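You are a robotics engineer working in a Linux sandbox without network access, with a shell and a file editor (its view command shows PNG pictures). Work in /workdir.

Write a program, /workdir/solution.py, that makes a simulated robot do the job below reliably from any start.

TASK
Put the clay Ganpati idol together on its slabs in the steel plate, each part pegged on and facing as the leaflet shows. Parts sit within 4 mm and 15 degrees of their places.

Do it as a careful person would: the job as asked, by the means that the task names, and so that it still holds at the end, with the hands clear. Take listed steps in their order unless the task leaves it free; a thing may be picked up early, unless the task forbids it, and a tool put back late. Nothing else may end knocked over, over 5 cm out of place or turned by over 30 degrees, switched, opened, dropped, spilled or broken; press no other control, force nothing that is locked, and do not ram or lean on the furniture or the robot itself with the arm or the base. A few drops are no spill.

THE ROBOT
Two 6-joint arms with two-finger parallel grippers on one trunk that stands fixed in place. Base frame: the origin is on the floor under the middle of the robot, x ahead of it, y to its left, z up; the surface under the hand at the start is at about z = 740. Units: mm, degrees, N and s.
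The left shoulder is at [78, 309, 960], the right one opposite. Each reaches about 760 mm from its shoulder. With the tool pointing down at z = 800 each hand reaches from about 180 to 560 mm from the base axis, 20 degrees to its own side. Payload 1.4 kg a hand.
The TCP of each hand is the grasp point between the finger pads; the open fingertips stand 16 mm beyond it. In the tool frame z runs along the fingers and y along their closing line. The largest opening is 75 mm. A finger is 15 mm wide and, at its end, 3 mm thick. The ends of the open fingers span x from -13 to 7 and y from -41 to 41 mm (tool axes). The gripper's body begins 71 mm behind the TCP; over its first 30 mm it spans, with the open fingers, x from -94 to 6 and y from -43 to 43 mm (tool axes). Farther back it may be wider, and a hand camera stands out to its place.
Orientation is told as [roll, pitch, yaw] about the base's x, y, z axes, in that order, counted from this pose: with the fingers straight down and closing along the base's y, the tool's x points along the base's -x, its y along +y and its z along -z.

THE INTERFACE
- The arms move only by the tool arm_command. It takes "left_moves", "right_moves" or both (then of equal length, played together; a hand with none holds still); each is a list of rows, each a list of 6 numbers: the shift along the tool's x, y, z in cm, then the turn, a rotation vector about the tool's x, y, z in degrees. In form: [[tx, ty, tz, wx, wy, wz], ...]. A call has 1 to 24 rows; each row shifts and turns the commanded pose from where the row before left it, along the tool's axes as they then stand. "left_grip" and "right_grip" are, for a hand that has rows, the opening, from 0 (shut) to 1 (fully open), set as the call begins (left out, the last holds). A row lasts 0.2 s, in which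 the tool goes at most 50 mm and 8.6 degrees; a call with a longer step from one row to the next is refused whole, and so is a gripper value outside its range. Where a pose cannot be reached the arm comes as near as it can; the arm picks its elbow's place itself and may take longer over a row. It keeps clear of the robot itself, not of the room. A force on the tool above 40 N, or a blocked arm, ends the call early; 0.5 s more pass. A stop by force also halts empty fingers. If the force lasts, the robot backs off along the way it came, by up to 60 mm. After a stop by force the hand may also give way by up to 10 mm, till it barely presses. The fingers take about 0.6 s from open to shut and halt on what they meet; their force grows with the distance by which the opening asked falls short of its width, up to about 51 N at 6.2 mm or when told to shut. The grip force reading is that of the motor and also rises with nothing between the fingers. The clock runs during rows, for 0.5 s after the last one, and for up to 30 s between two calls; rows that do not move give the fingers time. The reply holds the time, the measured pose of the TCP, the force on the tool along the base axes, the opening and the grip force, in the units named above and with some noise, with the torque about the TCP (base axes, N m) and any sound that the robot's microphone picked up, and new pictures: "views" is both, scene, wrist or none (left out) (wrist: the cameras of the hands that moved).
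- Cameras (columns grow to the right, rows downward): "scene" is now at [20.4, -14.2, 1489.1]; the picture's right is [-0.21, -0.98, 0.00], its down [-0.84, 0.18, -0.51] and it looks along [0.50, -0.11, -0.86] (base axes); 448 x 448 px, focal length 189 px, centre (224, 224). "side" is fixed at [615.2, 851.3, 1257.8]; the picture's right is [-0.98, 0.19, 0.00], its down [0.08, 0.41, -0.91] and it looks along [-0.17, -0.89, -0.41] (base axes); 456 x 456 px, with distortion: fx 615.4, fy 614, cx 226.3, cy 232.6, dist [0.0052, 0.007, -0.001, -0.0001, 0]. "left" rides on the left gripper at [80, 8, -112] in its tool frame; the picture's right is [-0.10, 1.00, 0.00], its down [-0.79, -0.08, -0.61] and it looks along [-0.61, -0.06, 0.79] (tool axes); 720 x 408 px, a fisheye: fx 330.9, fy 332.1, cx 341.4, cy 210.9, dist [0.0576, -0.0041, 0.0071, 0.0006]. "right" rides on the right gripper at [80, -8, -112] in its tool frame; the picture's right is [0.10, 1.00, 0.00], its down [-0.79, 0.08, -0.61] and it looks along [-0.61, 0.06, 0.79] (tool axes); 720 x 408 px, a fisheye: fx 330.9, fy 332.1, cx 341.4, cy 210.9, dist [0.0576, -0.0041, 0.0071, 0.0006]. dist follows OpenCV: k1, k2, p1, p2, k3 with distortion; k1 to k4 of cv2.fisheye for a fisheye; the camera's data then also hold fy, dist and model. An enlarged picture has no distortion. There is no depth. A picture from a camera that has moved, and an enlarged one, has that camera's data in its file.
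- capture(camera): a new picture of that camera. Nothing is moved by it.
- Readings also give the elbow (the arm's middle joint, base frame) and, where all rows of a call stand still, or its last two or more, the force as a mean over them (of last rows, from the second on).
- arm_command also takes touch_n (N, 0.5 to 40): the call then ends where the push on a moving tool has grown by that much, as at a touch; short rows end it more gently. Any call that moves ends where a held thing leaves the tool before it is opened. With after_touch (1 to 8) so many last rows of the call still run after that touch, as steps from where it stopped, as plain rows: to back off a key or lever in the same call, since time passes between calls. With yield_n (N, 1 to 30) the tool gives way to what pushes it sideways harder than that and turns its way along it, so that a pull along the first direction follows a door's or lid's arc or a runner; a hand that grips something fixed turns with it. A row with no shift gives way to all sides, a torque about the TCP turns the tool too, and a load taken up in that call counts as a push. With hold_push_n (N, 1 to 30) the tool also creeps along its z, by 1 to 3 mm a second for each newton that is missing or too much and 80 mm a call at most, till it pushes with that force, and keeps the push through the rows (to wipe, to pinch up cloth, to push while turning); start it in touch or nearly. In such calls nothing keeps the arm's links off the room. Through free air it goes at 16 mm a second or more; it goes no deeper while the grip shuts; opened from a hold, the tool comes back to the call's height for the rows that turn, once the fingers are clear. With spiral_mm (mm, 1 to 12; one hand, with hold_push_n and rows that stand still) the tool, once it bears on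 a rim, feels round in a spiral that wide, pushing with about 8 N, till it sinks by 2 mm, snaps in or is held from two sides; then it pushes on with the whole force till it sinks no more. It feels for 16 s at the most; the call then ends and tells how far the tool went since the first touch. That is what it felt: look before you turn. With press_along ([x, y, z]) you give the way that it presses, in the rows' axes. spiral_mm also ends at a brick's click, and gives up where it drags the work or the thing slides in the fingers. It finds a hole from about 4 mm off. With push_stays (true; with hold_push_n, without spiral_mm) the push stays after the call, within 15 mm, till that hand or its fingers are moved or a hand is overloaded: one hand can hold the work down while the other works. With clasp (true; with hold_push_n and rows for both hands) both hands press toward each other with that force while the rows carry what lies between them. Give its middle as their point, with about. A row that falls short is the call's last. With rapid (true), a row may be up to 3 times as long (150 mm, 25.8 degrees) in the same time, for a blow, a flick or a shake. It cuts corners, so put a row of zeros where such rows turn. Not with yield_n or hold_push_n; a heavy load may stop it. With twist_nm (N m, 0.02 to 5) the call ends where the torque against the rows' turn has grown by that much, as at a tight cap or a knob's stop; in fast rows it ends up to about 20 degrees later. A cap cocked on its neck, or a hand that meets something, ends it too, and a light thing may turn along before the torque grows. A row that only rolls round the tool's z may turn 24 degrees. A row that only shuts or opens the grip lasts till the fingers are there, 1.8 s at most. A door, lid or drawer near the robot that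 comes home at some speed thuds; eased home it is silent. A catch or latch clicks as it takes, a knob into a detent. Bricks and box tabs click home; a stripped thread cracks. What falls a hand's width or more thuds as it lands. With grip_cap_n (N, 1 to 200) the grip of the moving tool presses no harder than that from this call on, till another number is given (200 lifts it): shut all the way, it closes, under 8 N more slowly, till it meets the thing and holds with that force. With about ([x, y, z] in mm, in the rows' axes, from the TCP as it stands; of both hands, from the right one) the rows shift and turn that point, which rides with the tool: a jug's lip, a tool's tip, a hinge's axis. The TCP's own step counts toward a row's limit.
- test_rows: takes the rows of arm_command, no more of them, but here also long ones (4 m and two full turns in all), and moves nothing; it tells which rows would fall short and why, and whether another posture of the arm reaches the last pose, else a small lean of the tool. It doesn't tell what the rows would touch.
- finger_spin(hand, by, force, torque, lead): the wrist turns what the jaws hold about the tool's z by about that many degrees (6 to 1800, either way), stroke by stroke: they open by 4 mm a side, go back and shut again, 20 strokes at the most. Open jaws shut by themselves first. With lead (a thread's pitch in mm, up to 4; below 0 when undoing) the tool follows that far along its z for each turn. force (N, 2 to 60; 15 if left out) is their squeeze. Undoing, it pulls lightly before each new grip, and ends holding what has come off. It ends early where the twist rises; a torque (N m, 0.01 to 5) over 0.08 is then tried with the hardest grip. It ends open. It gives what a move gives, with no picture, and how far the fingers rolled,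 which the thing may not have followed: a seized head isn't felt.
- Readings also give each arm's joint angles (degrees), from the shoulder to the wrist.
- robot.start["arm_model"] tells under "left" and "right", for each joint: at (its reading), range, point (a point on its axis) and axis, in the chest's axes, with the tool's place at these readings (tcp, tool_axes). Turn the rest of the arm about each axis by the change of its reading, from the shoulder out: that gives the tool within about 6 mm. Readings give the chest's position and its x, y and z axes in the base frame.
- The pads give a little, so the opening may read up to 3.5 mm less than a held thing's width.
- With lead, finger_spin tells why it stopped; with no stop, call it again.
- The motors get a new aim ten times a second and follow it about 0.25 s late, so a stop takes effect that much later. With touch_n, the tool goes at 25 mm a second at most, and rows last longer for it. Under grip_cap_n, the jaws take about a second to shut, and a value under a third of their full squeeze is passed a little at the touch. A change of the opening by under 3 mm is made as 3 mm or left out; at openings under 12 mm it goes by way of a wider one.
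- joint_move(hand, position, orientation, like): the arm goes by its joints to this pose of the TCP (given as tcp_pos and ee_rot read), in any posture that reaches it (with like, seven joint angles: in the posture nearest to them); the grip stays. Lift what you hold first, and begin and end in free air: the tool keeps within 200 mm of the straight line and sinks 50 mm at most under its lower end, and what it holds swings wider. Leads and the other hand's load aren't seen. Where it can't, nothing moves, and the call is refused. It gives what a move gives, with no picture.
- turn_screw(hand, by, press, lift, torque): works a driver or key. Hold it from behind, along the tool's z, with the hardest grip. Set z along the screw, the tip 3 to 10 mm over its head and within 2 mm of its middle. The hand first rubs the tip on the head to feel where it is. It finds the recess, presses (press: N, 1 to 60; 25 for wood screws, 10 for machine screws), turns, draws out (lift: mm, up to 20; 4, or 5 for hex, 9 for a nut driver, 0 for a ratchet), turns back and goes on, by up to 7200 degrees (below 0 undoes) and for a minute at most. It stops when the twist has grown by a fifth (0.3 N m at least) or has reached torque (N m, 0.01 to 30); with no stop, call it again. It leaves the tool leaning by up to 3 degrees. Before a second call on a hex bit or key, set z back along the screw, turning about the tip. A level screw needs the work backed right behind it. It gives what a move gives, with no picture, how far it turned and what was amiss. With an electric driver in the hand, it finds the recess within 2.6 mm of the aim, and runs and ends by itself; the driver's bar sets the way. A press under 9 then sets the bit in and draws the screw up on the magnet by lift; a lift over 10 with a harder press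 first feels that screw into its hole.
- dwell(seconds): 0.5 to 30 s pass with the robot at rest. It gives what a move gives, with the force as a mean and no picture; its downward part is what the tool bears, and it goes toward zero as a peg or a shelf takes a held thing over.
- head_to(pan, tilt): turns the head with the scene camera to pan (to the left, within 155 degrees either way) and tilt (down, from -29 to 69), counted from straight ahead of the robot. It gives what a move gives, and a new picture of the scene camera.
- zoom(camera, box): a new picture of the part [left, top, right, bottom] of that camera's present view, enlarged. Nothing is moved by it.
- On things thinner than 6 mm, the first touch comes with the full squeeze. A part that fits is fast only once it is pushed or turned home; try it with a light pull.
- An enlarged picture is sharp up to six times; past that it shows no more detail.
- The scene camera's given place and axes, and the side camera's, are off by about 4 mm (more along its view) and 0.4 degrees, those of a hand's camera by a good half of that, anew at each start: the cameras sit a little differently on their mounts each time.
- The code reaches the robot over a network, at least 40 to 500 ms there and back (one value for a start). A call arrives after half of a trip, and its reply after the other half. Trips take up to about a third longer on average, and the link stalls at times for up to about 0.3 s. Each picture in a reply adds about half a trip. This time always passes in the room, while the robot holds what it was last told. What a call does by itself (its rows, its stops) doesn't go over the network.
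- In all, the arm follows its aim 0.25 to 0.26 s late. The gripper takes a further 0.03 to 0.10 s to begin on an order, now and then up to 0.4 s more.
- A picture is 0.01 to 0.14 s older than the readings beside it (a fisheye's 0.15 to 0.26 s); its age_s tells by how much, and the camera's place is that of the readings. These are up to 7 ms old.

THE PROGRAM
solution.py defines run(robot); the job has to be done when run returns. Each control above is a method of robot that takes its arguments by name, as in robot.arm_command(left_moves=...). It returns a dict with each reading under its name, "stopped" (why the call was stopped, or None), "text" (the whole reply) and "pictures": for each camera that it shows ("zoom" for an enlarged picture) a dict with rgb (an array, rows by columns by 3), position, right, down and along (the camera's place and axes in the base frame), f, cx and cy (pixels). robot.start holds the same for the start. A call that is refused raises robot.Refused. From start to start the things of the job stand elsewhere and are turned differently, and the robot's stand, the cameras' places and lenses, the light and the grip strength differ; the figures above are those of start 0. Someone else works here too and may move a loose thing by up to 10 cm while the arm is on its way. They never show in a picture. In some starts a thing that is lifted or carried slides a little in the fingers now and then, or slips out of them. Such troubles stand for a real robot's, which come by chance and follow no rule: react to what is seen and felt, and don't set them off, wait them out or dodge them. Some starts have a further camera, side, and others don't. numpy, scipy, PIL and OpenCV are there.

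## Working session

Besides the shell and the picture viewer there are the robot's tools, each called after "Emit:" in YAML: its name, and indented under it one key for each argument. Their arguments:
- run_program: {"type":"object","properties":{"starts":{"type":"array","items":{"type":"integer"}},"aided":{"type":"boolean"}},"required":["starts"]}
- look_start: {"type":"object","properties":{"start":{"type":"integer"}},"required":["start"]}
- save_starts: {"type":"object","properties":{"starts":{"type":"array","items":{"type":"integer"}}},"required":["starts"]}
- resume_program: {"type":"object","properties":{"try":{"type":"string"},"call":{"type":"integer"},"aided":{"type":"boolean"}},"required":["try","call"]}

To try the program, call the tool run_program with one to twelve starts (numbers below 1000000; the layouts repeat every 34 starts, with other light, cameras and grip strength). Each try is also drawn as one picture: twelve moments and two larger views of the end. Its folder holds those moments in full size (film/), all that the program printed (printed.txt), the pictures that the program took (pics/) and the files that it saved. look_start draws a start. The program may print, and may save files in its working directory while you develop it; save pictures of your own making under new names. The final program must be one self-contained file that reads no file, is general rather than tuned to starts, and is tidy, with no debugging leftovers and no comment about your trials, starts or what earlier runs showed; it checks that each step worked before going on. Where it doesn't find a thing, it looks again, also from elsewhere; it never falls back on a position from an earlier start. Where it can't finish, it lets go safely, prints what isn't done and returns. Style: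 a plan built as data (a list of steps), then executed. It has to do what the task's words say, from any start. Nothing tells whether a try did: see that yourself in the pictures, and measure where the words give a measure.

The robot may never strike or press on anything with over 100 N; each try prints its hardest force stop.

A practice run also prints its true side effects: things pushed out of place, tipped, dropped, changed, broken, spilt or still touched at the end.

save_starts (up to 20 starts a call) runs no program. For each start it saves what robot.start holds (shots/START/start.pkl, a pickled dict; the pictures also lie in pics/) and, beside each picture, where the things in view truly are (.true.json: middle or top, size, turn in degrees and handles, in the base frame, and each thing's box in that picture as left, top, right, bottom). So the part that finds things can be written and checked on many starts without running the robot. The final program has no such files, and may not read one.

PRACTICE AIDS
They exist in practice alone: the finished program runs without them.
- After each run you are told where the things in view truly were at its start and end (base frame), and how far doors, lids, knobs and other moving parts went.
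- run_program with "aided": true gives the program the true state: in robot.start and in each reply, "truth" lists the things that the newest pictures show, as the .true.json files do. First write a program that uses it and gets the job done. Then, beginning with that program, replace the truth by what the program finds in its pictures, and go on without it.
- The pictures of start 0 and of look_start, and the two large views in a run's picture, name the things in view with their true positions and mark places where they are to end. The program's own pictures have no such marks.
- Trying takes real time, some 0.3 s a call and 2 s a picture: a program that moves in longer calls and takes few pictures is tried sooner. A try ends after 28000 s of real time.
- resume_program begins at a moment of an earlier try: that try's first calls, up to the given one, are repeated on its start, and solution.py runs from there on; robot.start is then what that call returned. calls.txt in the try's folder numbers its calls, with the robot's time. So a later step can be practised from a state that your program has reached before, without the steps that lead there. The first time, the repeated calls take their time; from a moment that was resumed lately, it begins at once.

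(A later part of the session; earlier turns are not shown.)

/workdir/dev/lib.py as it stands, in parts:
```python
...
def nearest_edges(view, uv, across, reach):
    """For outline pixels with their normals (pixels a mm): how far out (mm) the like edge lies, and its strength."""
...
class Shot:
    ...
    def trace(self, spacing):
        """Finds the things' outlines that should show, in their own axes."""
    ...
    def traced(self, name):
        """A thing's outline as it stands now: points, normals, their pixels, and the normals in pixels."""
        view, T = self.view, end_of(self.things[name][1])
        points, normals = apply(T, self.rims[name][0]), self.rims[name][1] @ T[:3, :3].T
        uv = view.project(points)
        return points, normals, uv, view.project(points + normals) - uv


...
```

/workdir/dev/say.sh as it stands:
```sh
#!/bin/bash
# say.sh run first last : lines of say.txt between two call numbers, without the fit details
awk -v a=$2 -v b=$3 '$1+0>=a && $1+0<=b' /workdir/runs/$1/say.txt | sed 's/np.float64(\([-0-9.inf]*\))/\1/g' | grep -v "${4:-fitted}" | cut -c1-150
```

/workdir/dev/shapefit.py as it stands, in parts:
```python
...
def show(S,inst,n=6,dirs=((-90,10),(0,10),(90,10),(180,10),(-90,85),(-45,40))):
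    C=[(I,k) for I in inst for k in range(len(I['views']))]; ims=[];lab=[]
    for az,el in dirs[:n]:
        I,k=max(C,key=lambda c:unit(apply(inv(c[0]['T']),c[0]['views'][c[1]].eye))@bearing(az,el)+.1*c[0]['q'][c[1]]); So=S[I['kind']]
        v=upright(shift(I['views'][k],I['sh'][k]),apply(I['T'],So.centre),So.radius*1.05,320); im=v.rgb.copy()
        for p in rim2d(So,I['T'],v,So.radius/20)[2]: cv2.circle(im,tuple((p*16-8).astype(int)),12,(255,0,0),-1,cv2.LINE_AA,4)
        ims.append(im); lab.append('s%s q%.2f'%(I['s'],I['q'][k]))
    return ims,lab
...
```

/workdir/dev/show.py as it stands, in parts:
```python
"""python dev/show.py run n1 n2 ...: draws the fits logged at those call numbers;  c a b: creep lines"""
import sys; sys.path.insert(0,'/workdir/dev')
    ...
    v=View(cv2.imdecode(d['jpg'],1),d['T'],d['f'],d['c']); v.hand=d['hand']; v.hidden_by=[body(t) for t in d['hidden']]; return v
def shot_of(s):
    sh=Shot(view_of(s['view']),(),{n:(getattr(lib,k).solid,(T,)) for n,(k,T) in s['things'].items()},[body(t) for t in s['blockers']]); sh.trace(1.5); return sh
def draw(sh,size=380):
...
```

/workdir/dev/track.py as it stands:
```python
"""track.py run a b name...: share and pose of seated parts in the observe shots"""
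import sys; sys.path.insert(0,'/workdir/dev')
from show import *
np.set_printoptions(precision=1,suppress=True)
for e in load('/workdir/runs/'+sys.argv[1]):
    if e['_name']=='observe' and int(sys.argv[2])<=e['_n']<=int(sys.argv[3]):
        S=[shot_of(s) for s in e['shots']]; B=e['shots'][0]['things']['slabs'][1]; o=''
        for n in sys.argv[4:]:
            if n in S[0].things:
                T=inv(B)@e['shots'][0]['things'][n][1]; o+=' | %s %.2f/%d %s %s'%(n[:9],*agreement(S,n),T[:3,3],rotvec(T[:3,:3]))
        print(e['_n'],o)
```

```bash
cd /workdir && cat src/52_room.py
```

```text
# ======================================================================== keeping clear of things

ROOMY = 16.0
EFFORT = np.array([1.2, 1.2, 1, 0.6, 0.5, 0.3])
UPPER_ARM = np.linspace([0, 0, 60, 50], [0, 0, 264, 50], 5)
FOREARM = np.linspace([20, 0, 50, 45], [245, 0, 60, 45], 6)
WRIST_MOTORS = np.array([[-44, 0, -215, 42], [-95, 0, -195, 45.0]])
TABLE_TOP = Box.standing((600, 0), (1200, 3000), 0, TABLE)
WALL = Box(pose(p=(500, -950, 1000)), np.array([1000, 200, 1000]))


def robot_body(p):
    """What the robot keeps its hands out of: its trunk, its shoulders and its head."""
    p = mirror(p, Y)
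    return union(block(p, (0, 0, 551), (163, 430, 302)), limb(p, (60, 300, 700, 50), (60, 300, 900, 50)),
                 block(p, (0, 0, 1200), (110, 150, 400)))


@dataclass(eq=False)
class Balls:
    """An obstacle made of balls (x, y, z, radius)."""
    balls: np.ndarray

    def __post_init__(self):
        self.centre = self.balls[:, :3].mean(0)
        self.radius = (norm(self.balls[:, :3] - self.centre) + self.balls[:, 3]).max()

    def distance(self, points):
        return (cdist(points, self.balls[:, :3]) - self.balls[:, 3]).min(1)


class Padded:
    """An obstacle with a margin round it."""

    def __init__(self, thing, margin):
        self.thing, self.margin, self.centre, self.radius = thing, margin, thing.centre, thing.radius + margin

    def distance(self, points):
        return self.thing.distance(points) - self.margin


def thinned(points, count):
    return points[np.random.default_rng(0).permutation(len(points))[:count]]


@functools.cache
def balls_round(solid, slack, growth=0.0):
    """A few balls that cover a solid. They stand out by slack, and by more with the distance from its origin."""
    cells = thinned(np.argwhere(solid.grid < -0.4), 60000)
    centres, depth = solid.low + cells * solid.step, -solid.grid[tuple(cells.T)]
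    ridge = depth > ndimage.maximum_filter(-solid.grid, 3)[tuple(cells.T)] - 0.7 * solid.step
    balls = thinned(np.c_[centres, depth + slack + growth * norm(centres)][ridge], 2000)
    skin = thinned(solid.points, 6000)
    covers = np.array([norm(skin - ball[:3]) < ball[3] for ball in balls])
    gains, left, chosen = covers.sum(1), np.ones(len(skin), bool), []
    while gains.max() > 2:
        chosen.append(gains.argmax())
        gains -= covers[:, left & covers[chosen[-1]]].sum(1)
        left &= ~covers[chosen[-1]]
    return balls[chosen]


def carried(T, balls):
    centres = balls[..., :3] @ np.swapaxes(T[..., :3, :3], -1, -2) + T[..., None, :3, 3]
    return np.concatenate([centres, np.broadcast_to(balls[..., 3:], (*centres.shape[:-1], 1))], -1)


def finger_balls(gap, fine=True):
    """The fingers in the tool's axes, for one opening or for many."""
    finger = balls_round(FINGER.solid, 0.4 if fine else 5, 0.05) + np.multiply.outer(gap, [[0, 0.5, 0, 0]])
    return np.concatenate([finger, finger * [1, -1, 1, 1]], -2)


def wrist_balls(fine=True):
    return np.r_[balls_round(WRIST.solid, 3 if fine else 10), WRIST_MOTORS]


def link_balls(links):
    return np.concatenate([carried(links[1], UPPER_ARM), carried(links[2], FOREARM)], -2)


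def hand_bodies(tool, gap):
    finger = pose(p=(0, gap / 2, 0))
    return [Body(WRIST.solid, tool), Body(FINGER.solid, tool @ finger),
            Body(FINGER.solid, tool @ np.diag([1.0, -1, 1, 1]) @ finger)]


def clearance(obstacles, balls, most=ROOMY):
    """The least gap between obstacles and each set of balls (..., n, 4), up to a most."""
    centres, radii = np.ascontiguousarray(balls[..., :3]).reshape(-1, 3), balls[..., 3].ravel()
    gaps = np.full(len(radii), float(most))
    low, high = (centres - radii[:, None]).min(0, initial=1e4), (centres + radii[:, None]).max(0, initial=-1e4)
    for obstacle in obstacles:
        if norm(np.clip(obstacle.centre, low, high) - obstacle.centre) < obstacle.radius + most:
            near = np.flatnonzero(norm(centres - obstacle.centre) - radii < obstacle.radius + most)
            gaps[near] = np.minimum(gaps[near], obstacle.distance(centres[near]) - radii[near])
    return gaps.reshape(balls.shape[:-1]).min(-1)


class Room:
    """What is known of the things on the table."""

    def __init__(self, base, boards, furniture):
        self.boards, self.furniture, self.loose, self.seated = boards, furniture, [], {'slabs': Piece(SLABS, base)}

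    @property
    def base(self):
        return self.seated['slabs'].T

    @property
    def levels(self):
        """What a part may lie on."""
        return self.boards + [Box(self.base @ pose(p=(0, y, 0)), np.array(half))
                              for y, half in ((-5, (98, 83, 15)), (7.4, (83, 58, 27)))]

    @property
    def rim(self):
        """The steel plate's rim."""
        return Balls(carried(self.base, np.c_[141 * bearing(np.arange(0, 360, 4), 0) + 7 * Z, np.full(90, 10)]))

    def pieces(self, *without):
        return [piece for piece in (*self.seated.values(), *self.loose) if piece not in without]

    def obstacles(self, *without):
        """The ground counts as a little lower than it is, since a fingertip may touch it."""
        ground = [Box(shifted(box.T, -1.5 * Z), box.half) for box in (TABLE_TOP, *self.boards)]
        return [WALL, self.rim, *ground, *self.furniture,
                *(piece if piece.sure or piece.radius > 35 else Balls(np.array([[*piece.centre, piece.radius + 2]]))
                  for piece in self.pieces(*without))]

    def on_table(self, points):
        """Whether a part may lie at points."""
        ahead = points[..., 0] - self.base[0, 3]
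        return (ahead > -240) & (ahead < 360) & (abs(points[..., 1] + 100) < 680) & (self.furniture[-1].distance(points) > -10)

    def in_plate(self, points, margin=0.0):
        return norm((points - self.base[:3, 3])[..., :2]) < 150 + margin

    def move(self, by):
        for thing in (*self.boards, *self.furniture, *self.pieces()):
            thing.T = by @ thing.T

    def move_idol(self, base):
        by = base @ inv(self.base)
        for piece in self.seated.values():
            piece.T = by @ piece.T

    def level(self):
        """Sets the idol back onto the table; an arm's reckoning has it a little off."""
        self.move_idol(pose(frame(Z, self.base[:3, 0]), (*self.base[:2, 3], TABLE)))

    def seat(self, step):
        """Where a part belongs: on its peg as that stands, square to the slabs unless its own peg is square."""
        bearer = self.seated[step.on].T if step.on in self.seated else self.seat(STEPS[step.on])
        axes = (bearer if step.kind is TRUNK else self.base)[:3, :3] @ rot(Z, step.yaw)
        return pose(axes, apply(bearer, step.peg) - axes @ step.kind.hole)

    def place(self, step):
        """Where the leaflet has a part, counted from the slabs."""
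        bearer = self.place(STEPS[step.on]) if step.on in STEPS else self.base
        axes = self.base[:3, :3] @ rot(Z, step.yaw)
        return pose(axes, apply(bearer, step.peg) - axes @ step.kind.hole)

    def astray(self, step, piece):
        """By how many mm a part, or what it is to bear, is off the step's place, and by how many degrees."""
        place = self.place(step)
        turns = alike_poses(step.kind, piece.T, 2)
        T = turns[norm(rotvec((turns @ inv(place))[:, :3, :3])).argmin()]
        points = np.array([step.kind.solid.centre, *(other.peg + other.kind.solid.centre * (other.kind is TRUNK)
                                                     for other in PLAN if other.on == step.name)])
        turned = angle(T[:3, 2], place[:3, 2]) if step.kind.alike == ROUND else norm(rotvec((T @ inv(place))[:3, :3]))
        return norm(apply(T, points) - apply(place, points)).max(), turned

    def resting(self, piece):
        """A loose part's pose on what it lies on; an arm's reckoning has it a little above or below."""
        T = set_down(piece.kind, piece.T, self.levels)
        return T if norm((T - piece.T)[:3, 3]) < 9 else piece.T

    def way_out(self, piece):
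        """The way in which to lift a loose part: up, unless it hangs on its peg."""
        for step in PLAN:
            seat, hole = self.seat(step), piece.kind.hole
            if step.kind is piece.kind and norm(apply(piece.T, hole) - apply(seat, hole)) < step.length:
                return -seat[:3, :3] @ step.kind.way_in
        return Z

    def free_spots(self, piece, keep_off):
        """Level places on the table or a board with room for a part and a hand, well spread."""
        grid = np.stack(np.meshgrid(np.arange(-150, 100, 12) + self.base[0, 3], np.arange(-600, 400, 12), TABLE), -1)
        spots, radius = grid.reshape(-1, 3), min(piece.radius, 45)
        levels = level_at(self.boards, spots[:, None] + (radius + 6) * bearing(np.arange(0, 360, 45), 0))
        spots = np.c_[spots[:, :2], levels[:, 0]][np.ptp(levels, axis=1) == 0]
        spots = spots[~self.in_plate(spots, 10 + radius)]
        probes = np.c_[spots + 10 * Z, np.full(len(spots), radius)][:, None]
        gaps = clearance([*self.furniture, *self.pieces(piece), *keep_off], probes, 45) - abs(spots[:, 1] + 50) / 100
        chosen = []
        while len(chosen) < 14 and gaps.max(initial=0) > 12:
            chosen.append(spots[gaps.argmax()])
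            gaps[norm(spots - chosen[-1]) < 60] = 0
        return np.reshape(chosen, (-1, 3))


def joint_line(a, b):
    return np.linspace(a, b, int(norm((b - a) * EFFORT) / 1.6) + 2)[1:]


def find_path(start, goal, free, hints, tries=250):
    """The corners of a way through free joint angles, found by two trees that grow toward each other."""
    def grow(tree, target):
        branch = min(tree, key=lambda branch: norm(branch[-1] - target))
        line = joint_line(branch[-1], target)
        reached = np.argmin(np.r_[free(line), False])
        if reached == len(line) or reached > 4:
            tree.append([*branch, line[-1] if reached == len(line) else line[reached - 3]])
        return reached == len(line)

    trees = [[[start]], [[goal]]]
    if grow(trees[0], goal):
        return [start, goal]
    for tree, targets in zip(trees, hints):
        for target in targets:
            grow(tree, target)
    for k in range(tries):
        mine, other = trees[k % 2], trees[1 - k % 2]
        if k > 1:
            grow(mine, np.clip(start + RANDOM.random() * (goal - start) + RANDOM.normal(0, 12 + k / 5, 6), *LIMITS.T))
        if grow(other, mine[-1][-1]):
            corners = trees[0][-1] + trees[1][-1][-2::-1]
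            path = [start]
            while len(corners) > 1:
                corners = corners[next(n for n in range(len(corners) - 1, 0, -1)
                                       if n == 1 or free(joint_line(corners[0], corners[n])).all()):]
                path.append(corners[0])
            return path
    return None
```

View /workdir/tmp/a.png

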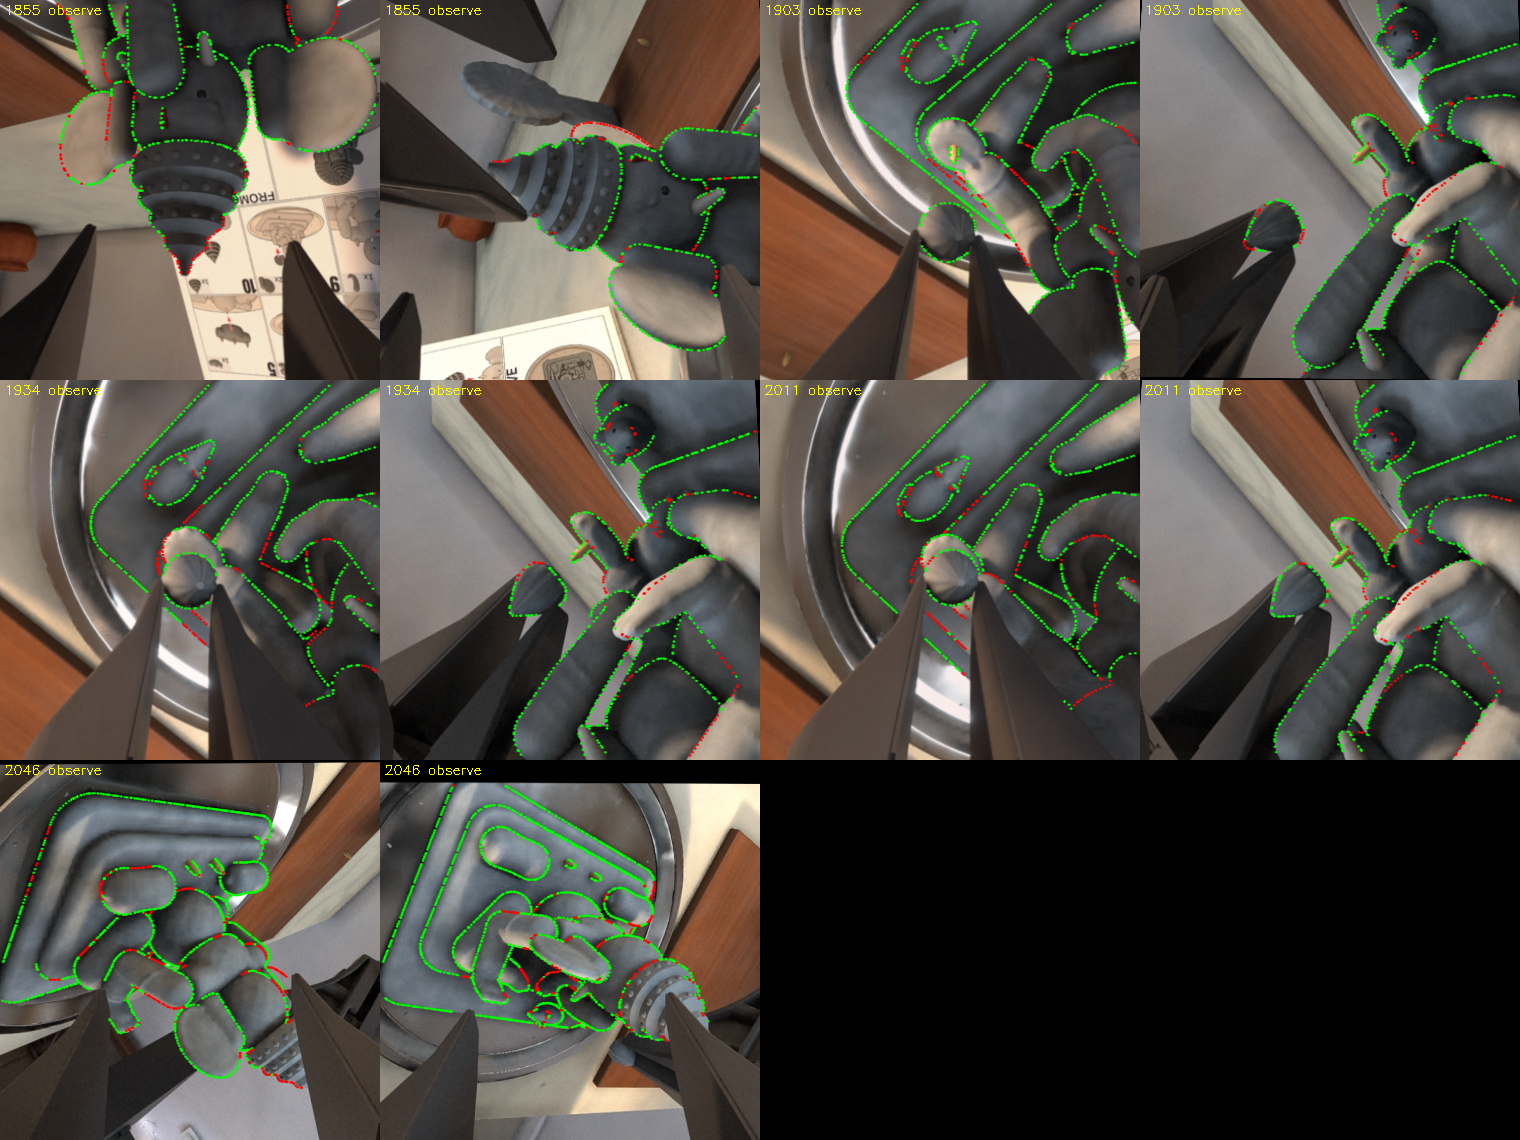

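```bash
cd /workdir && cat src/46_fit.py
```

```text
# ======================================================================== fitting solids to pictures

class Play:
    """An unknown small motion in a chain of poses: turns (degrees) and shifts (mm), each with its spread."""

    def __init__(self, turns, shifts):
        self.spread = np.r_[np.broadcast_to(turns, 3), np.broadcast_to(shifts, 3)] + 1e-3
        self.x = np.zeros(6)


def loosely(T, pivot, turns, shifts):
    """The chain of a pose that has play about a point."""
    return pose(p=pivot), Play(turns, shifts), shifted(T, -np.asarray(pivot))


def resolve(chain):
    """The pose at a chain's end, and its plays with their frames."""
    T, plays = np.eye(4), []
    for link in chain:
        if isinstance(link, Play):
            plays.append((link, T @ pose(p=link.x[3:])))
            link = nudge(link.x)
        T = T @ link
    return T, plays


def end_of(chain):
    return resolve(chain)[0]


class Shot:
    """A picture, the chain that moves its camera, things to fit (name: solid, chain) and bodies that only hide them."""

    def __init__(self, view, camera, things, blockers=()):
        self.maps, self.picture = view.maps, view
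        self.camera, self.things, self.blockers = camera or (view.T,), things, [*blockers, *view.hidden_by]
        self.rims, self.matches = {}, {}

    @property
    def view(self):
        return self.picture.at(end_of(self.camera))

    def trace(self, spacing):
        """Finds the things' outlines that should show, in their own axes."""
        view, self.rims = self.view, {}
        bodies = {name: Body(solid, end_of(chain)) for name, (solid, chain) in self.things.items()}
        for name, body in bodies.items():
            if view.shows(view.project(body.centre), -1.3 * body.solid.radius * view.scale(body.centre)):
                points, normals = body.rim(view.eye, [*bodies.values(), *self.blockers], spacing, view)
                if len(points) > 3:
                    self.rims[name] = apply(inv(body.T), points), normals @ body.T[:3, :3]

    def traced(self, name):
        """A thing's outline as it stands now: points, normals, their pixels, and the normals in pixels."""
        view, T = self.view, end_of(self.things[name][1])
        points, normals = apply(T, self.rims[name][0]), self.rims[name][1] @ T[:3, :3].T
        uv = view.project(points)
        return points, normals, uv, view.project(points + normals) - uv


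def fit(shots, reaches=(3, 2, 1.3, 0.9), spacing=1.2):
    """Moves all plays till the outlines lie on the pictures' edges, which are sought within each reach in turn.

    Each outline may also swell a little, so that the look of a thing's size says little about its distance."""
    chains = [chain for shot in shots for chain in (shot.camera, *(chain for _, chain in shot.things.values()))]
    plays = list(dict.fromkeys(link for chain in chains for link in chain if isinstance(link, Play)))
    columns = {play: slice(6 * k, 6 * k + 6) for k, play in enumerate(plays)}
    outlines = [(shot, name) for shot in shots for name in shot.things]
    swelling = {outline: 6 * len(plays) + k for k, outline in enumerate(outlines)}
    stiffness = np.r_[np.concatenate([play.spread for play in plays]), np.full(len(outlines), 0.2)] ** -2
    for k, reach in enumerate(reaches):
        slopes, misses, weights = [np.zeros((0, len(stiffness)))], [[]], [[]]
        for shot in shots:
            if k % 2 == 0:
                shot.trace(spacing)
            shot.matches = {}
            for name in shot.rims:
                points, normals, uv, across = shot.traced(name)
                miss, strength = nearest_edges(shot.picture, uv, across, reach)
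                slope = np.zeros((len(points), len(stiffness)))
                slope[:, swelling[shot, name]] = 1
                for sign, chain in ((1, shot.things[name][1]), (-1, shot.camera)):
                    for play, F in resolve(chain)[1]:
                        lever = np.radians(np.cross(points - F[:3, 3], normals))
                        slope[:, columns[play]] += sign * np.c_[lever @ F[:3, :3], normals @ F[:3, :3]]
                agrees = np.minimum(2 * strength, 1) * np.exp(-(miss / 0.9) ** 4)
                shot.matches[name] = spacing * np.array([agrees.sum(), len(points)])
                slopes.append(slope)
                misses.append(miss)
                weights.append(strength * spacing / (1 + spacing * strength.sum() / 250))
        J, miss, weight = map(np.concatenate, (slopes, misses, weights))
        x, step = np.concatenate([*(play.x for play in plays), np.zeros(len(outlines))]), np.zeros(len(stiffness))
        for scale in np.array([0.8, 0.5, 0.35]) * reach:
            weighted = J.T * (weight / 4 / (scale ** 2 + (miss - J @ step) ** 2))
            step = np.linalg.solve(weighted @ J + np.diag(stiffness), weighted @ miss - stiffness * x)
        for play in plays:
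            play.x = play.x + step[columns[play]]


def agreement(shots, name):
    """The share of a thing's outline that the pictures bear out, and the length of outline that they should show."""
    found, length = sum((shot.matches.get(name, 0) for shot in shots), np.zeros(2))
    return found / max(length, 1), length


def slide(shots, play, reach):
    """Tries shifts of a play up to reach (mm along each axis) and keeps the one that suits the pictures best."""
    fine = max(np.max(reach) / 6, 1.0)
    shifts = np.stack(np.meshgrid(*(fine * np.arange(-n, n + 1) for n in np.rint(np.broadcast_to(reach, 3) / fine))), -1)
    shifts = shifts.reshape(-1, 3)
    worth = -3 * norm(shifts / np.maximum(reach, 1)) ** 2
    for shot in shots:
        shot.trace(3.0)
        blurred = None
        for name in shot.rims:
            moved = [F for link, F in resolve(shot.things[name][1])[1] if link is play]
            seen_from = [F for link, F in resolve(shot.camera)[1] if link is play]
            if len(moved) != len(seen_from):
                points, _, _, across = shot.traced(name)
                if blurred is None:
                    blur = 0.55 * fine * norm(across).mean()
                    blurred = np.sqrt(cv2.GaussianBlur(shot.picture.edges, (0, 0), blur) * np.hypot(1, blur / 1.5))
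                by = shifts @ (moved[0] if moved else -seen_from[0])[:3, :3].T
                worth += 3 * np.einsum('ijk,jk->i', sample(blurred, shot.view.project(points + by[:, None])),
                                       facings(across))
    play.x[3:] += shifts[worth.argmax()]


# ======================================================================== searching a picture for a solid

CELLS = 13


@functools.cache
def silhouettes(solid):
    """A solid seen from all sides: its axes in the camera's, and its outline's points, normals, length and area."""
    sides = np.arange(190) + 0.5
    axes, points, normals, lengths, areas = [], [], [], [], []
    spacing = solid.radius / 16
    for way in bearing(137.508 * sides, np.degrees(np.arcsin(2 * sides / len(sides) - 1))):
        R = frame(way, Z)
        rim, facing = solid.rim(solid.centre - 500 * way, spacing)
        rim = (rim - solid.centre) @ R
        rim = rim[:, :2] * 500 / (500 + rim[:, 2:])
        chosen = np.linspace(0, len(rim) - 1, 40).astype(int)
        axes.append(R.T)
        points.append(rim[chosen])
        normals.append((facing[chosen] @ R)[:, :2])
        lengths.append(len(rim) * spacing)
        areas.append(len(np.unique(np.rint(solid.points @ R[:, :2] / 1.2) @ [1, 1009])) * 1.44)
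    rolls = rot(Z, np.arange(0, 360, 15))
    flat = np.swapaxes(rolls[:, None, :2, :2], -1, -2)
    return ((rolls[:, None] @ axes).reshape(-1, 3, 3), np.float32(points @ flat).reshape(-1, 40, 2),
            np.float32(normals @ flat).reshape(-1, 40, 2), np.tile(lengths, len(rolls)), np.tile(areas, len(rolls)))


def likenesses(solid, view, scale, region, areas):
    """How well the solid's outlines of an area within two bounds suit a region: worth, axes and best pixel of each."""
    axes, points, normals, lengths, area = silhouettes(solid)
    wanted = (area > areas[0]) & (area < areas[1])
    if not wanted.any():
        return np.zeros(0), axes[:0], np.zeros((0, 2))
    cell, side = solid.radius / CELLS, 2 * CELLS + 3
    size = tuple(np.rint(np.array(region.shape[::-1]) / scale / cell).astype(int))
    near = cv2.dilate(np.uint8(region), None, iterations=int(2 * scale) + 1)
    edges = cv2.resize(view.edges * near[..., None], size, interpolation=cv2.INTER_AREA)
    edges = np.sqrt(np.minimum(cv2.GaussianBlur(edges, (0, 0), 0.7) * cell * scale * 0.8, 1))
    inside = cv2.resize(np.float32(region), size, interpolation=cv2.INTER_AREA)
    fill = cv2.GaussianBlur(inside, (0, 0), CELLS / 2, borderType=cv2.BORDER_CONSTANT)
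    rows, columns = np.nonzero(fill > 0.72 * fill.max())
    windows = np.lib.stride_tricks.sliding_window_view(np.pad(edges, [(CELLS + 1,) * 2] * 2 + [(0, 0)]), (side,) * 2, (0, 1))
    u, v = np.moveaxis(np.rint(points[wanted] / cell).astype(int) + CELLS + 1, -1, 0)
    channel = np.where(normals[wanted] > 0, [0, 1], [2, 3])
    probes = sparse.csr_matrix((abs(normals[wanted]).ravel(), (channel * side ** 2 + (v * side + u)[..., None]).ravel(),
                                80 * np.arange(len(u) + 1)), (len(u), 4 * side ** 2))
    answers = probes @ np.ascontiguousarray(windows[rows, columns].reshape(len(rows), -1).T) / 40
    best = answers.argmax(1)
    return ((answers.max(1) - 0.3) * lengths[wanted], view.T[:3, :3] @ axes[wanted],
            (np.c_[columns[best], rows[best]] + 0.5) * region.shape[::-1] / size)
```

```bash
cd /workdir && python - <<'EOF'
import re
s=open('dev/show.py').read()
s=s.replace("sh.trace(1.5); return sh","sh.trace(1.5); score(sh); return sh").replace("def shot_of(s):","""def score(sh):
    for n in sh.rims:
        _,_,uv,d=sh.traced(n); m,s=nearest_edges(sh.picture,uv,d,.9); sh.matches[n]=1.5*np.array([(np.minimum(2*s,1)*np.exp(-(m/.9)**4)).sum(),len(uv)])
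def shot_of(s):""")
open('dev/show.py','w').write(s)
EOF
python dev/track.py 020_start44 1700 2046 "left ear" "right ear" | cut -c1-150;  python dev/show.py 020_start44 1735 1800 1820 1846; python dev/show.py 020_start44 c 1807 1817
```

```text
1703  | right ear 0.94/61 [-47.7  12.4 120.6] [ -7.4  -0.3 179.1]
1711  | right ear 0.98/58 [-47.8  12.5 120.5] [ -8.3  -0.2 179.2]
1725  | right ear 0.92/46 [-47.6  12.5 120.6] [ -8.5  -0.2 179.2]
1735  | left ear 0.76/313 [ 47.2  11.6 120.8] [-1.8  5.   0.5] | right ear 0.94/51 [-47.7  12.5 120.6] [ -8.7  -0.3 179.2]
1800  | left ear 0.68/261 [ 47.3  11.5 120.6] [-1.5  5.5  0.7] | right ear 0.82/237 [-47.9  12.5 120.7] [   9.6   -0.1 -179.4]
1807  | left ear 0.56/241 [ 47.4  11.6 120.6] [-1.5  5.7  0.6] | right ear 0.89/307 [-48.   12.6 120.6] [  10.4   -0.4 -179.6]
1820  | left ear 0.52/237 [ 47.5  11.9 120.5] [-2.   6.1  0.3] | right ear 0.81/306 [-48.   12.1 120.7] [-10.5  -1.4 179.5]
1826  | left ear 0.51/246 [ 47.6  12.1 120.5] [-2.3  6.3  0.2] | right ear 0.82/301 [-48.2  11.8 120.7] [-11.2  -2.3 179.6]
1846  | left ear 0.56/202 [ 47.6  12.4 120.5] [-2.5  6.2  1.4] | right ear 0.83/294 [-48.3  11.8 120.6] [-11.2  -2.6 179.5]
1855  | left ear 0.49/214 [ 47.6  12.3 120.5] [-2.5  6.4  0.5] | right ear 0.92/339 [-48.1  11.9 120.6] [-11.2  -2.6 179.3]
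1903  | left ear 0.92/94 [ 47.6  12.5 120.4] [-2.5  6.7  1.2] | right ear 0.00/0 [-48.1  11.9 120.6] [-11.2  -2.6 179.3]
1912  | left ear 0.82/45 [ 47.5  12.5 120.4] [-2.4  6.7  1. ] | right ear 0.00/0 [-48.1  11.9 120.6] [-11.2  -2.6 179.3]
1926  | left ear 0.78/39 [ 47.4  12.4 120.3] [-2.3  6.7  0.9] | right ear 0.00/0 [-48.1  11.9 120.6] [-11.2  -2.6 179.3]
1934  | left ear 0.63/43 [ 47.2  12.4 120.4] [-2.4  6.7  0.1] | right ear 0.00/0 [-48.1  11.9 120.6] [-11.2  -2.6 179.3]
1946  | left ear 0.83/33 [ 47.2  12.6 120.5] [-2.5  6.7  0.2] | right ear 0.00/0 [-48.1  11.9 120.6] [-11.2  -2.6 179.3]
1952  | left ear 0.59/43 [ 47.2  12.5 120.5] [-2.5  6.7 -0.3] | right ear 0.00/0 [-48.1  11.9 120.6] [-11.2  -2.6 179.3]
1964  | left ear 0.70/33 [ 47.   12.5 120.5] [-2.5  6.7 -0.7] | right ear 0.00/0 [-48.1  11.9 120.6] [-11.2  -2.6 179.3]
1973  | left ear 0.82/37 [ 47.1  11.6 120.4] [-2.4  7.2 -3.9] | right ear 0.00/0 [-48.1  11.9 120.6] [-11.2  -2.6 179.3]
1985  | left ear 0.87/31 [ 47.   11.6 120.5] [-2.4  7.3 -4.5] | right ear 0.00/0 [-48.1  11.9 120.6] [-11.2  -2.6 179.3]
1992  | left ear 0.50/46 [ 47.1  11.6 120.5] [-2.5  7.3 -4.7] | right ear 0.00/0 [-48.1  11.9 120.6] [-11.2  -2.6 179.3]
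2004  | left ear 0.44/33 [ 46.9  11.5 120.4] [-2.4  7.3 -4.8] | right ear 0.00/0 [-48.1  11.9 120.6] [-11.2  -2.6 179.3]
2011  | left ear 0.47/39 [ 47.   11.5 120.4] [-2.4  7.3 -4.7] | right ear 0.00/0 [-48.1  11.9 120.6] [-11.2  -2.6 179.3]
2024  | left ear 0.08/34 [ 47.   11.5 120.4] [-2.4  7.3 -4.5] | right ear 0.00/0 [-48.1  11.9 120.6] [-11.2  -2.6 179.3]
2046  | left ear 0.17/138 [ 44.9  10.2 120.7] [-0.5  5.1 -8.2] | right ear 0.89/490 [-48.1  12.2 120.4] [  10.6   -0.6 -178.9]
1807 18.0 1.788362569295254 0.0 [-0.1 -0.  -0.7]
1808 14.1 0.17407435230639146 -1.7 [ 0.4 -0.2 -0.4]
1809 14.0 0.3275906401011231 0.4 [0.7 0.3 0. ]
1810 14.2 2.43286015342066 2.8 [-0.1  0.3 -0.2]
1811 14.1 2.518124445050301 2.7 [ 0.  -0.1  1. ]
1812 14.1 2.3790132625100955 2.7 [0.7 0.5 2. ]
1813 14.1 2.404276219930918 2.7 [-1.   0.2 -0.1]
1814 13.9 2.2944653981905034 2.5 [0.9 0.4 0.6]
1815 13.9 2.1580148418281597 2.5 [-0.4  0.7  0.7]
1816 13.8 2.3391407697050615 4.6 [-0.2 -0.3  2.4]
```

View /workdir/tmp/a.png

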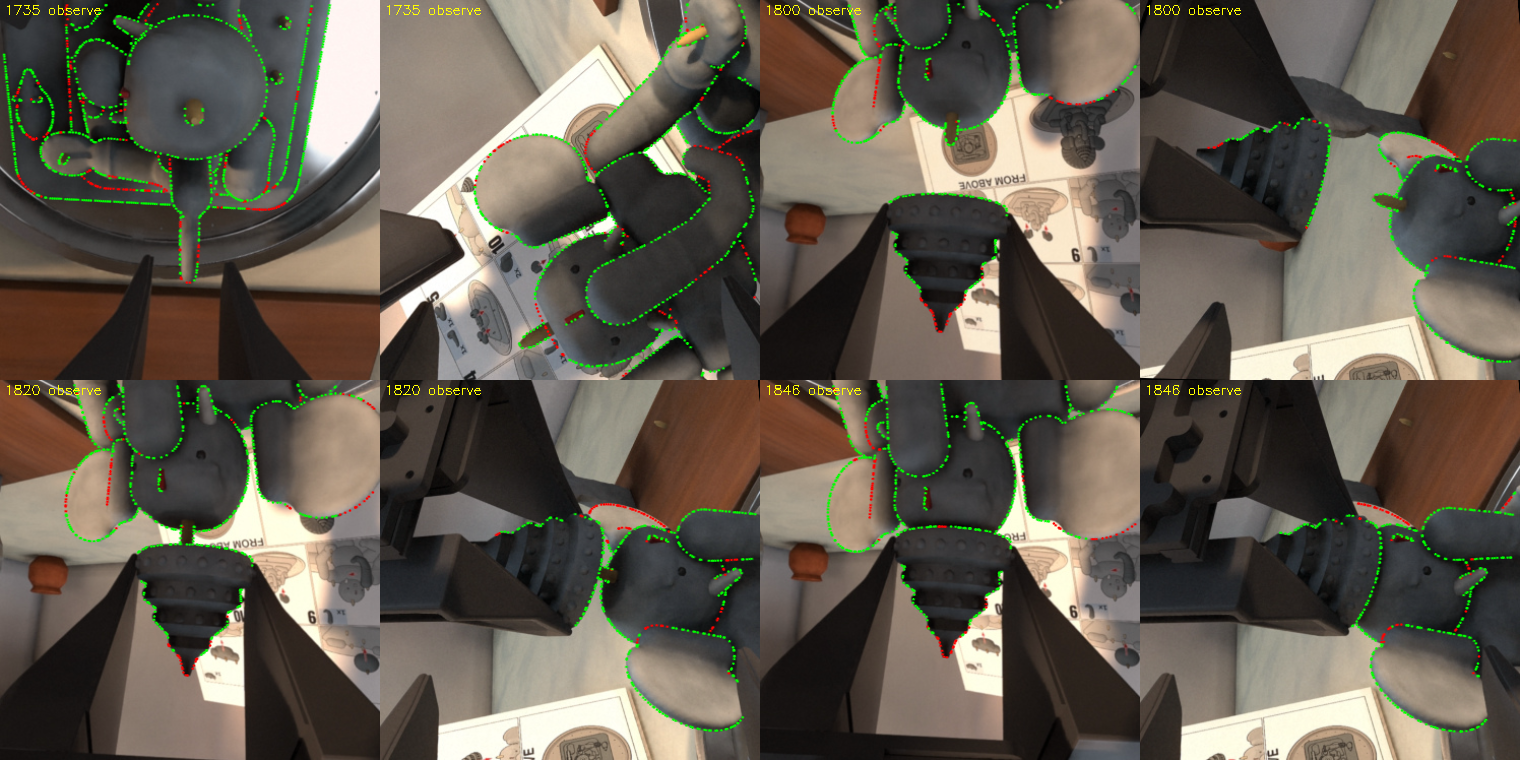

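```bash
cd /workdir && n=$(grep -m1 "STATE right ear" runs/020_start49/say.txt | cut -d' ' -f1); dev/say.sh 020_start49 $n 2800 "fitted\|detours\|STATE" | cut -c1-110 | head -150;  grep -B8 "TROUBLE blessing" runs/020_start49/say.txt | cut -c1-110
```

```text
1363 t1963 shares 0.86 0.89 [2.  2.2]
1376 t1977 seen ear True 0.94 [0.3 0.8 1.7]
1376 t1977 direct []
1376 t1977 PICK ear left 42 9
1383 t1997 sighted 0.99 [ 0.2 -1.7 -1.1] [ 0.   0.3 -0.3]
1391 t2007 sighted 0.99 [ 0.8 -0.2  0. ] [ 0.2  0.3 -0.2]
1401 t2023 TROUBLE right ear the fingers met something on their way
1414 t2035 seen ear True 0.81 [-1.  -0.4  1.1]
1414 t2035 direct []
1414 t2035 PICK ear left 52 5
1421 t2052 sighted 0.98 [ 0.9  1.1 -0.1] [ 1.  -0.7  0.5]
1427 t2060 sighted 0.98 [ 0.3  0.6 -0.3] [ 0.4 -0.1  0.1]
1435 t2076 gripped 52.1 0.0 31.1 [ 7.2  2.7 14.8]
1441 t2086 TROUBLE right ear the fingers did not close on it as they should
1452 t2097 seen ear True 0.92 [-7.  -6.9 -0.6]
1452 t2097 direct []
1452 t2097 PICK ear left 41 26
1457 t2114 sighted 0.83 [ 0.4  0.6 -0.2] [-0.1  0.  -0.2]
1464 t2123 sighted 0.79 [0.2 0.5 0.2] [-0.   0.1 -0. ]
1472 t2136 gripped 40.9 38.5 16.6 [ 1.  -0.2  4.4]
1477 t2142 load 1 0.99 [0.5 0.7 0. ] [-0.3 -0.2 -0. ] 38.5
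1477 t2142 onward [(39.0, 'rest'), (11.0, 'pass')]
1485 t2154 load 1 0.99 [ 1.3  0.1 -0.2] [ 0.  -0.6 -0.5] 38.5
1496 t2166 sighted 0.77 [1.  0.6 2.2] [ 0.  -0.1 -0.2]
1505 t2182 sighted 0.82 [ 1.2 -0.5  0.4] [ 0.8 -0.1  0.1]
1510 t2189 sighted 0.76 [ 1.1 -0.6 -0.4] [0.2 0.1 0.1]
1521 t2203 gripped 5.0 5.9 24.2 [-0.4 -0.4  0.7]
1530 t2215 load 1 0.94 [ 0.4  0.4 -0.8] [1.9 1.2 0.8] 5.9
1530 t2215 onward [(1.0, 'seat')]
1543 t2238 load 1 0.97 [ 1.  -0.  -0.1] [-0.4 -1.1 -0.2] 5.9
1552 t2247 shares 0.9 0.87 [36.2  1.7  0.3]
1560 t2256 shares 0.89 0.74 [17.2  1.5  0.5]
1568 t2270 lowered -0.92
1571 t2271 shares 0.7 0.81 [-0.3  0.1  1.2]
1582 t2286 shares 0.91 0.87 [2.4 3.8]
1595 t2301 seen halo False 0.73 [-2.3 -0.5 -1. ]
1595 t2301 seen ear False 0.89 [-3.2 -0.5 -0.7]
1595 t2301 direct [(4.0, 'right')]
1595 t2301 PICK ear right 5 48
1602 t2324 sighted 0.84 [ 1.3  0.2 -1.3] [-0.3  0.2 -0.3]
1609 t2332 sighted 0.9 [-1.2 -1.1  0.5] [-0.1  0.1 -0.1]
1615 t2341 gripped 5.0 10.4 19.6 [ 0.8 -0.6 -1.7]
1621 t2349 load 14 0.75 [-0.5  0.2  0.9] [-0.9 -1.4  1.3] 10.3
1621 t2349 onward [(0.8, 'seat')]
1633 t2367 load 14 0.25 [ 0.2  1.1 -0.9] [0.4 0.3 3.4] 10.3
1633 t2367 TROUBLE left ear it has slid in the fingers
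1634 t2368 STOPPED stopped in row 1 (right hand): the held thing left the tool; the commanded pose is now the 
1666 t2414 AUDIT right bolster 0.84 [0.4 1.2]; left bolster 0.93 [0.2 0.9]; belly 0.76 [0.8 0.4]; right leg 0.
1678 t2434 seen ear False 0.65 [-9.7  6.8  5.9]
1678 t2434 direct []
1678 t2434 TROUBLE left ear there is no way to take it
1689 t2458 seen ear True 0.84 [ 0.7 -2.   3. ]
1689 t2458 direct []
1689 t2458 TROUBLE left ear there is no way to take it
1701 t2485 seen ear True 0.57 [-1.  -2.   2.3]
1728 t2522 seen ear False 0.6 [ 14.3  -1.9 -25.6]
1728 t2522 seen ear False 0.34 [ 0.1 -0.9 -2.8]
1728 t2522 seen ear False 0.6 [-0.4  4.1 -5.4]
1739 t2541 seen ear False 0.38 [ 14.1  -8.8 -12.1]
1739 t2541 seen ear False 0.41 [-1.7  2.9 -0.3]
1739 t2541 seen ear False 0.76 [ 11.5  -1.3 -16.1]
1739 t2541 direct []
1739 t2541 PICK ear right 15 33
1746 t2564 sighted 0.76 [-0.1 -1.4 -1.2] [ 1.1 -0.2 -0.4]
1752 t2571 sighted 0.64 [ 0.6  1.4 -0.2] [ 0.2 -0.1 -0.2]
1760 t2584 gripped 15.3 13.8 17.1 [-1.5 -1.8  2.2]
1767 t2593 load 1 0.9 [1.5 1.7 0.8] [ 1.   2.8 -5.7] 13.9
1767 t2593 onward [(37.3, 'rest'), (9.9, 'pass')]
1773 t2602 load 1 0.98 [-0.8  1.6 -0.2] [-2.1  1.6 -1.9] 13.9
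1780 t2611 sighted 0.89 [-1.2  0.6 -1.6] [ 0.2 -1.   1.1]
1786 t2619 sighted 0.84 [-1.1  0.1 -0.1] [0.3 0.1 0.1]
1796 t2634 TROUBLE left ear the fingers met something on their way
1798 t2636 onward [(37.3, 'rest'), (10.0, 'pass')]
1804 t2645 load 1 0.97 [0.5 0.2 0.7] [ 0.2  0.6 -0.1] 13.8
1811 t2652 sighted 0.8 [-1.7 -0.6 -3.6] [ 1.1 -0.4  0.6]
1816 t2661 sighted 0.97 [-0.8 -0.2 -1. ] [0.2 0.4 0.1]
1822 t2668 sighted 0.96 [-0.   0.  -0.2] [-0.1 -0.1 -0. ]
1829 t2679 gripped 5.0 4.6 16.6 [-0.2  0.8  1.4]
1839 t2692 load 1 1.0 [ 0.5 -0.5 -0.8] [ 1.8 -0.7 -1.1] 4.3
1839 t2692 onward [(1.2, 'seat')]
1847 t2702 load 14 0.64 [ 2.7  0.1 -0. ] [0.6 1.1 0.3] 4.3
1855 t2711 shares 0.93 0.88 [30.5  7.4  2.8]
1864 t2721 shares 0.83 0.81 [18.   2.9  0.4]
1872 t2735 lowered 6.74
1876 t2738 shares 0.86 0.81 [5.8 0.8 1.2]
1885 t2750 shares 0.87 0.81 [20.5  4.1  1.2]
1895 t2774 lowered 11.83
1898 t2775 shares 0.89 0.82 [12.5  2.6  0.9]
1905 t2785 shares 0.9 0.86 [19.2  4.1  0.4]
1913 t2800 lowered 10.94
1916 t2801 shares 0.89 0.86 [11.7  2.5  1.4]
1921 t2808 shares 0.92 0.84 [19.   4.   0.5]
1932 t2830 lowered 11.41
1935 t2831 shares 0.88 0.8 [12.3  1.4  1.4]
1942 t2841 shares 0.89 0.78 [20.6  4.2  0.7]
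1950 t2857 lowered 11.88
1953 t2858 shares 0.92 0.85 [12.6  3.1  1. ]
1958 t2864 shares 0.91 0.85 [18.6  3.1  0.3]
1966 t2879 lowered 6.83
1970 t2882 shares 0.85 0.86 [6.9 1.3 0.8]
1976 t2892 TROUBLE left ear it does not go onto its peg
1998 t2921 AUDIT right bolster 0.91 [0.4 1. ]; left bolster 0.92 [0.3 1.1]; belly 0.90 [0.6 0.2]; right leg 0.
1998 t2921 onward [(1.3, 'seat')]
2003 t2928 load 1 0.76 [ 1.  -1.1 -0.7] [ 0.8  0.8 -2.7] 4.2
2012 t2936 shares 0.87 0.95 [36.1  5.6  3.2]
2021 t2948 shares 0.89 0.89 [17.4  3.3  0.7]
2027 t2959 lowered 11.16
2030 t2960 shares 0.9 0.83 [11.3  1.9  1. ]
2037 t2969 shares 0.89 0.87 [20.1  3.4  0.7]
2047 t2990 lowered 8.81
2050 t2991 shares 0.92 0.86 [8.6 0.6 0.7]
2057 t3000 shares 0.9 0.87 [19.2  3.6  0.3]
2065 t3019 lowered 11.24
2068 t3020 shares 0.88 0.82 [12.4  3.6  0.9]
2074 t3028 shares 0.93 0.93 [19.6  4.   0.3]
2082 t3047 lowered 11.22
2085 t3048 shares 0.9 0.88 [12.3  2.5  0.8]
2090 t3054 shares 0.92 0.9 [19.   3.4  0.9]
2097 t3070 lowered 11.22
2100 t3070 shares 0.92 0.81 [12.6  3.1  0.5]
2105 t3076 shares 0.92 0.86 [18.9  3.9  0.5]
2118 t3100 lowered -0.58
2121 t3101 shares 0.84 0.78 [0.1 0.1 0.9]
2130 t3113 shares 0.88 0.73 [3.4 4.5]
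2160 t3156 AUDIT left ear 0.82 [3.6 7.2];
2160 t3156 TROUBLE left ear unseated False
2160 t3156 END cpu 446
863 t1202 direct [(np.float64(9.0), 'left')]
863 t1202 detours left 77 [(np.float64(36.6), 'rest'), (np.float64(10.9), 'rest'), (np.float64(12.7), 'rest'),
863 t1202 detours right 0 []
863 t1202 PICK blessing_arm left 5 24
873 t1232 sighted 0.91 [-0.9 -1.2  0.8] [-0.2  0.3 -0. ]
879 t1239 sighted 0.91 [ 0.6  0.8 -0.1] [0.1 0.  0.1]
884 t1247 STOPPED stopped in row 1 (left hand): the held thing left the tool; the commanded pose is now the me
885 t1248 gripped 4.8 0.0 1.5 [-0.7  2.  -1.1]
892 t1260 TROUBLE blessing arm the fingers did not close on it as they should
```

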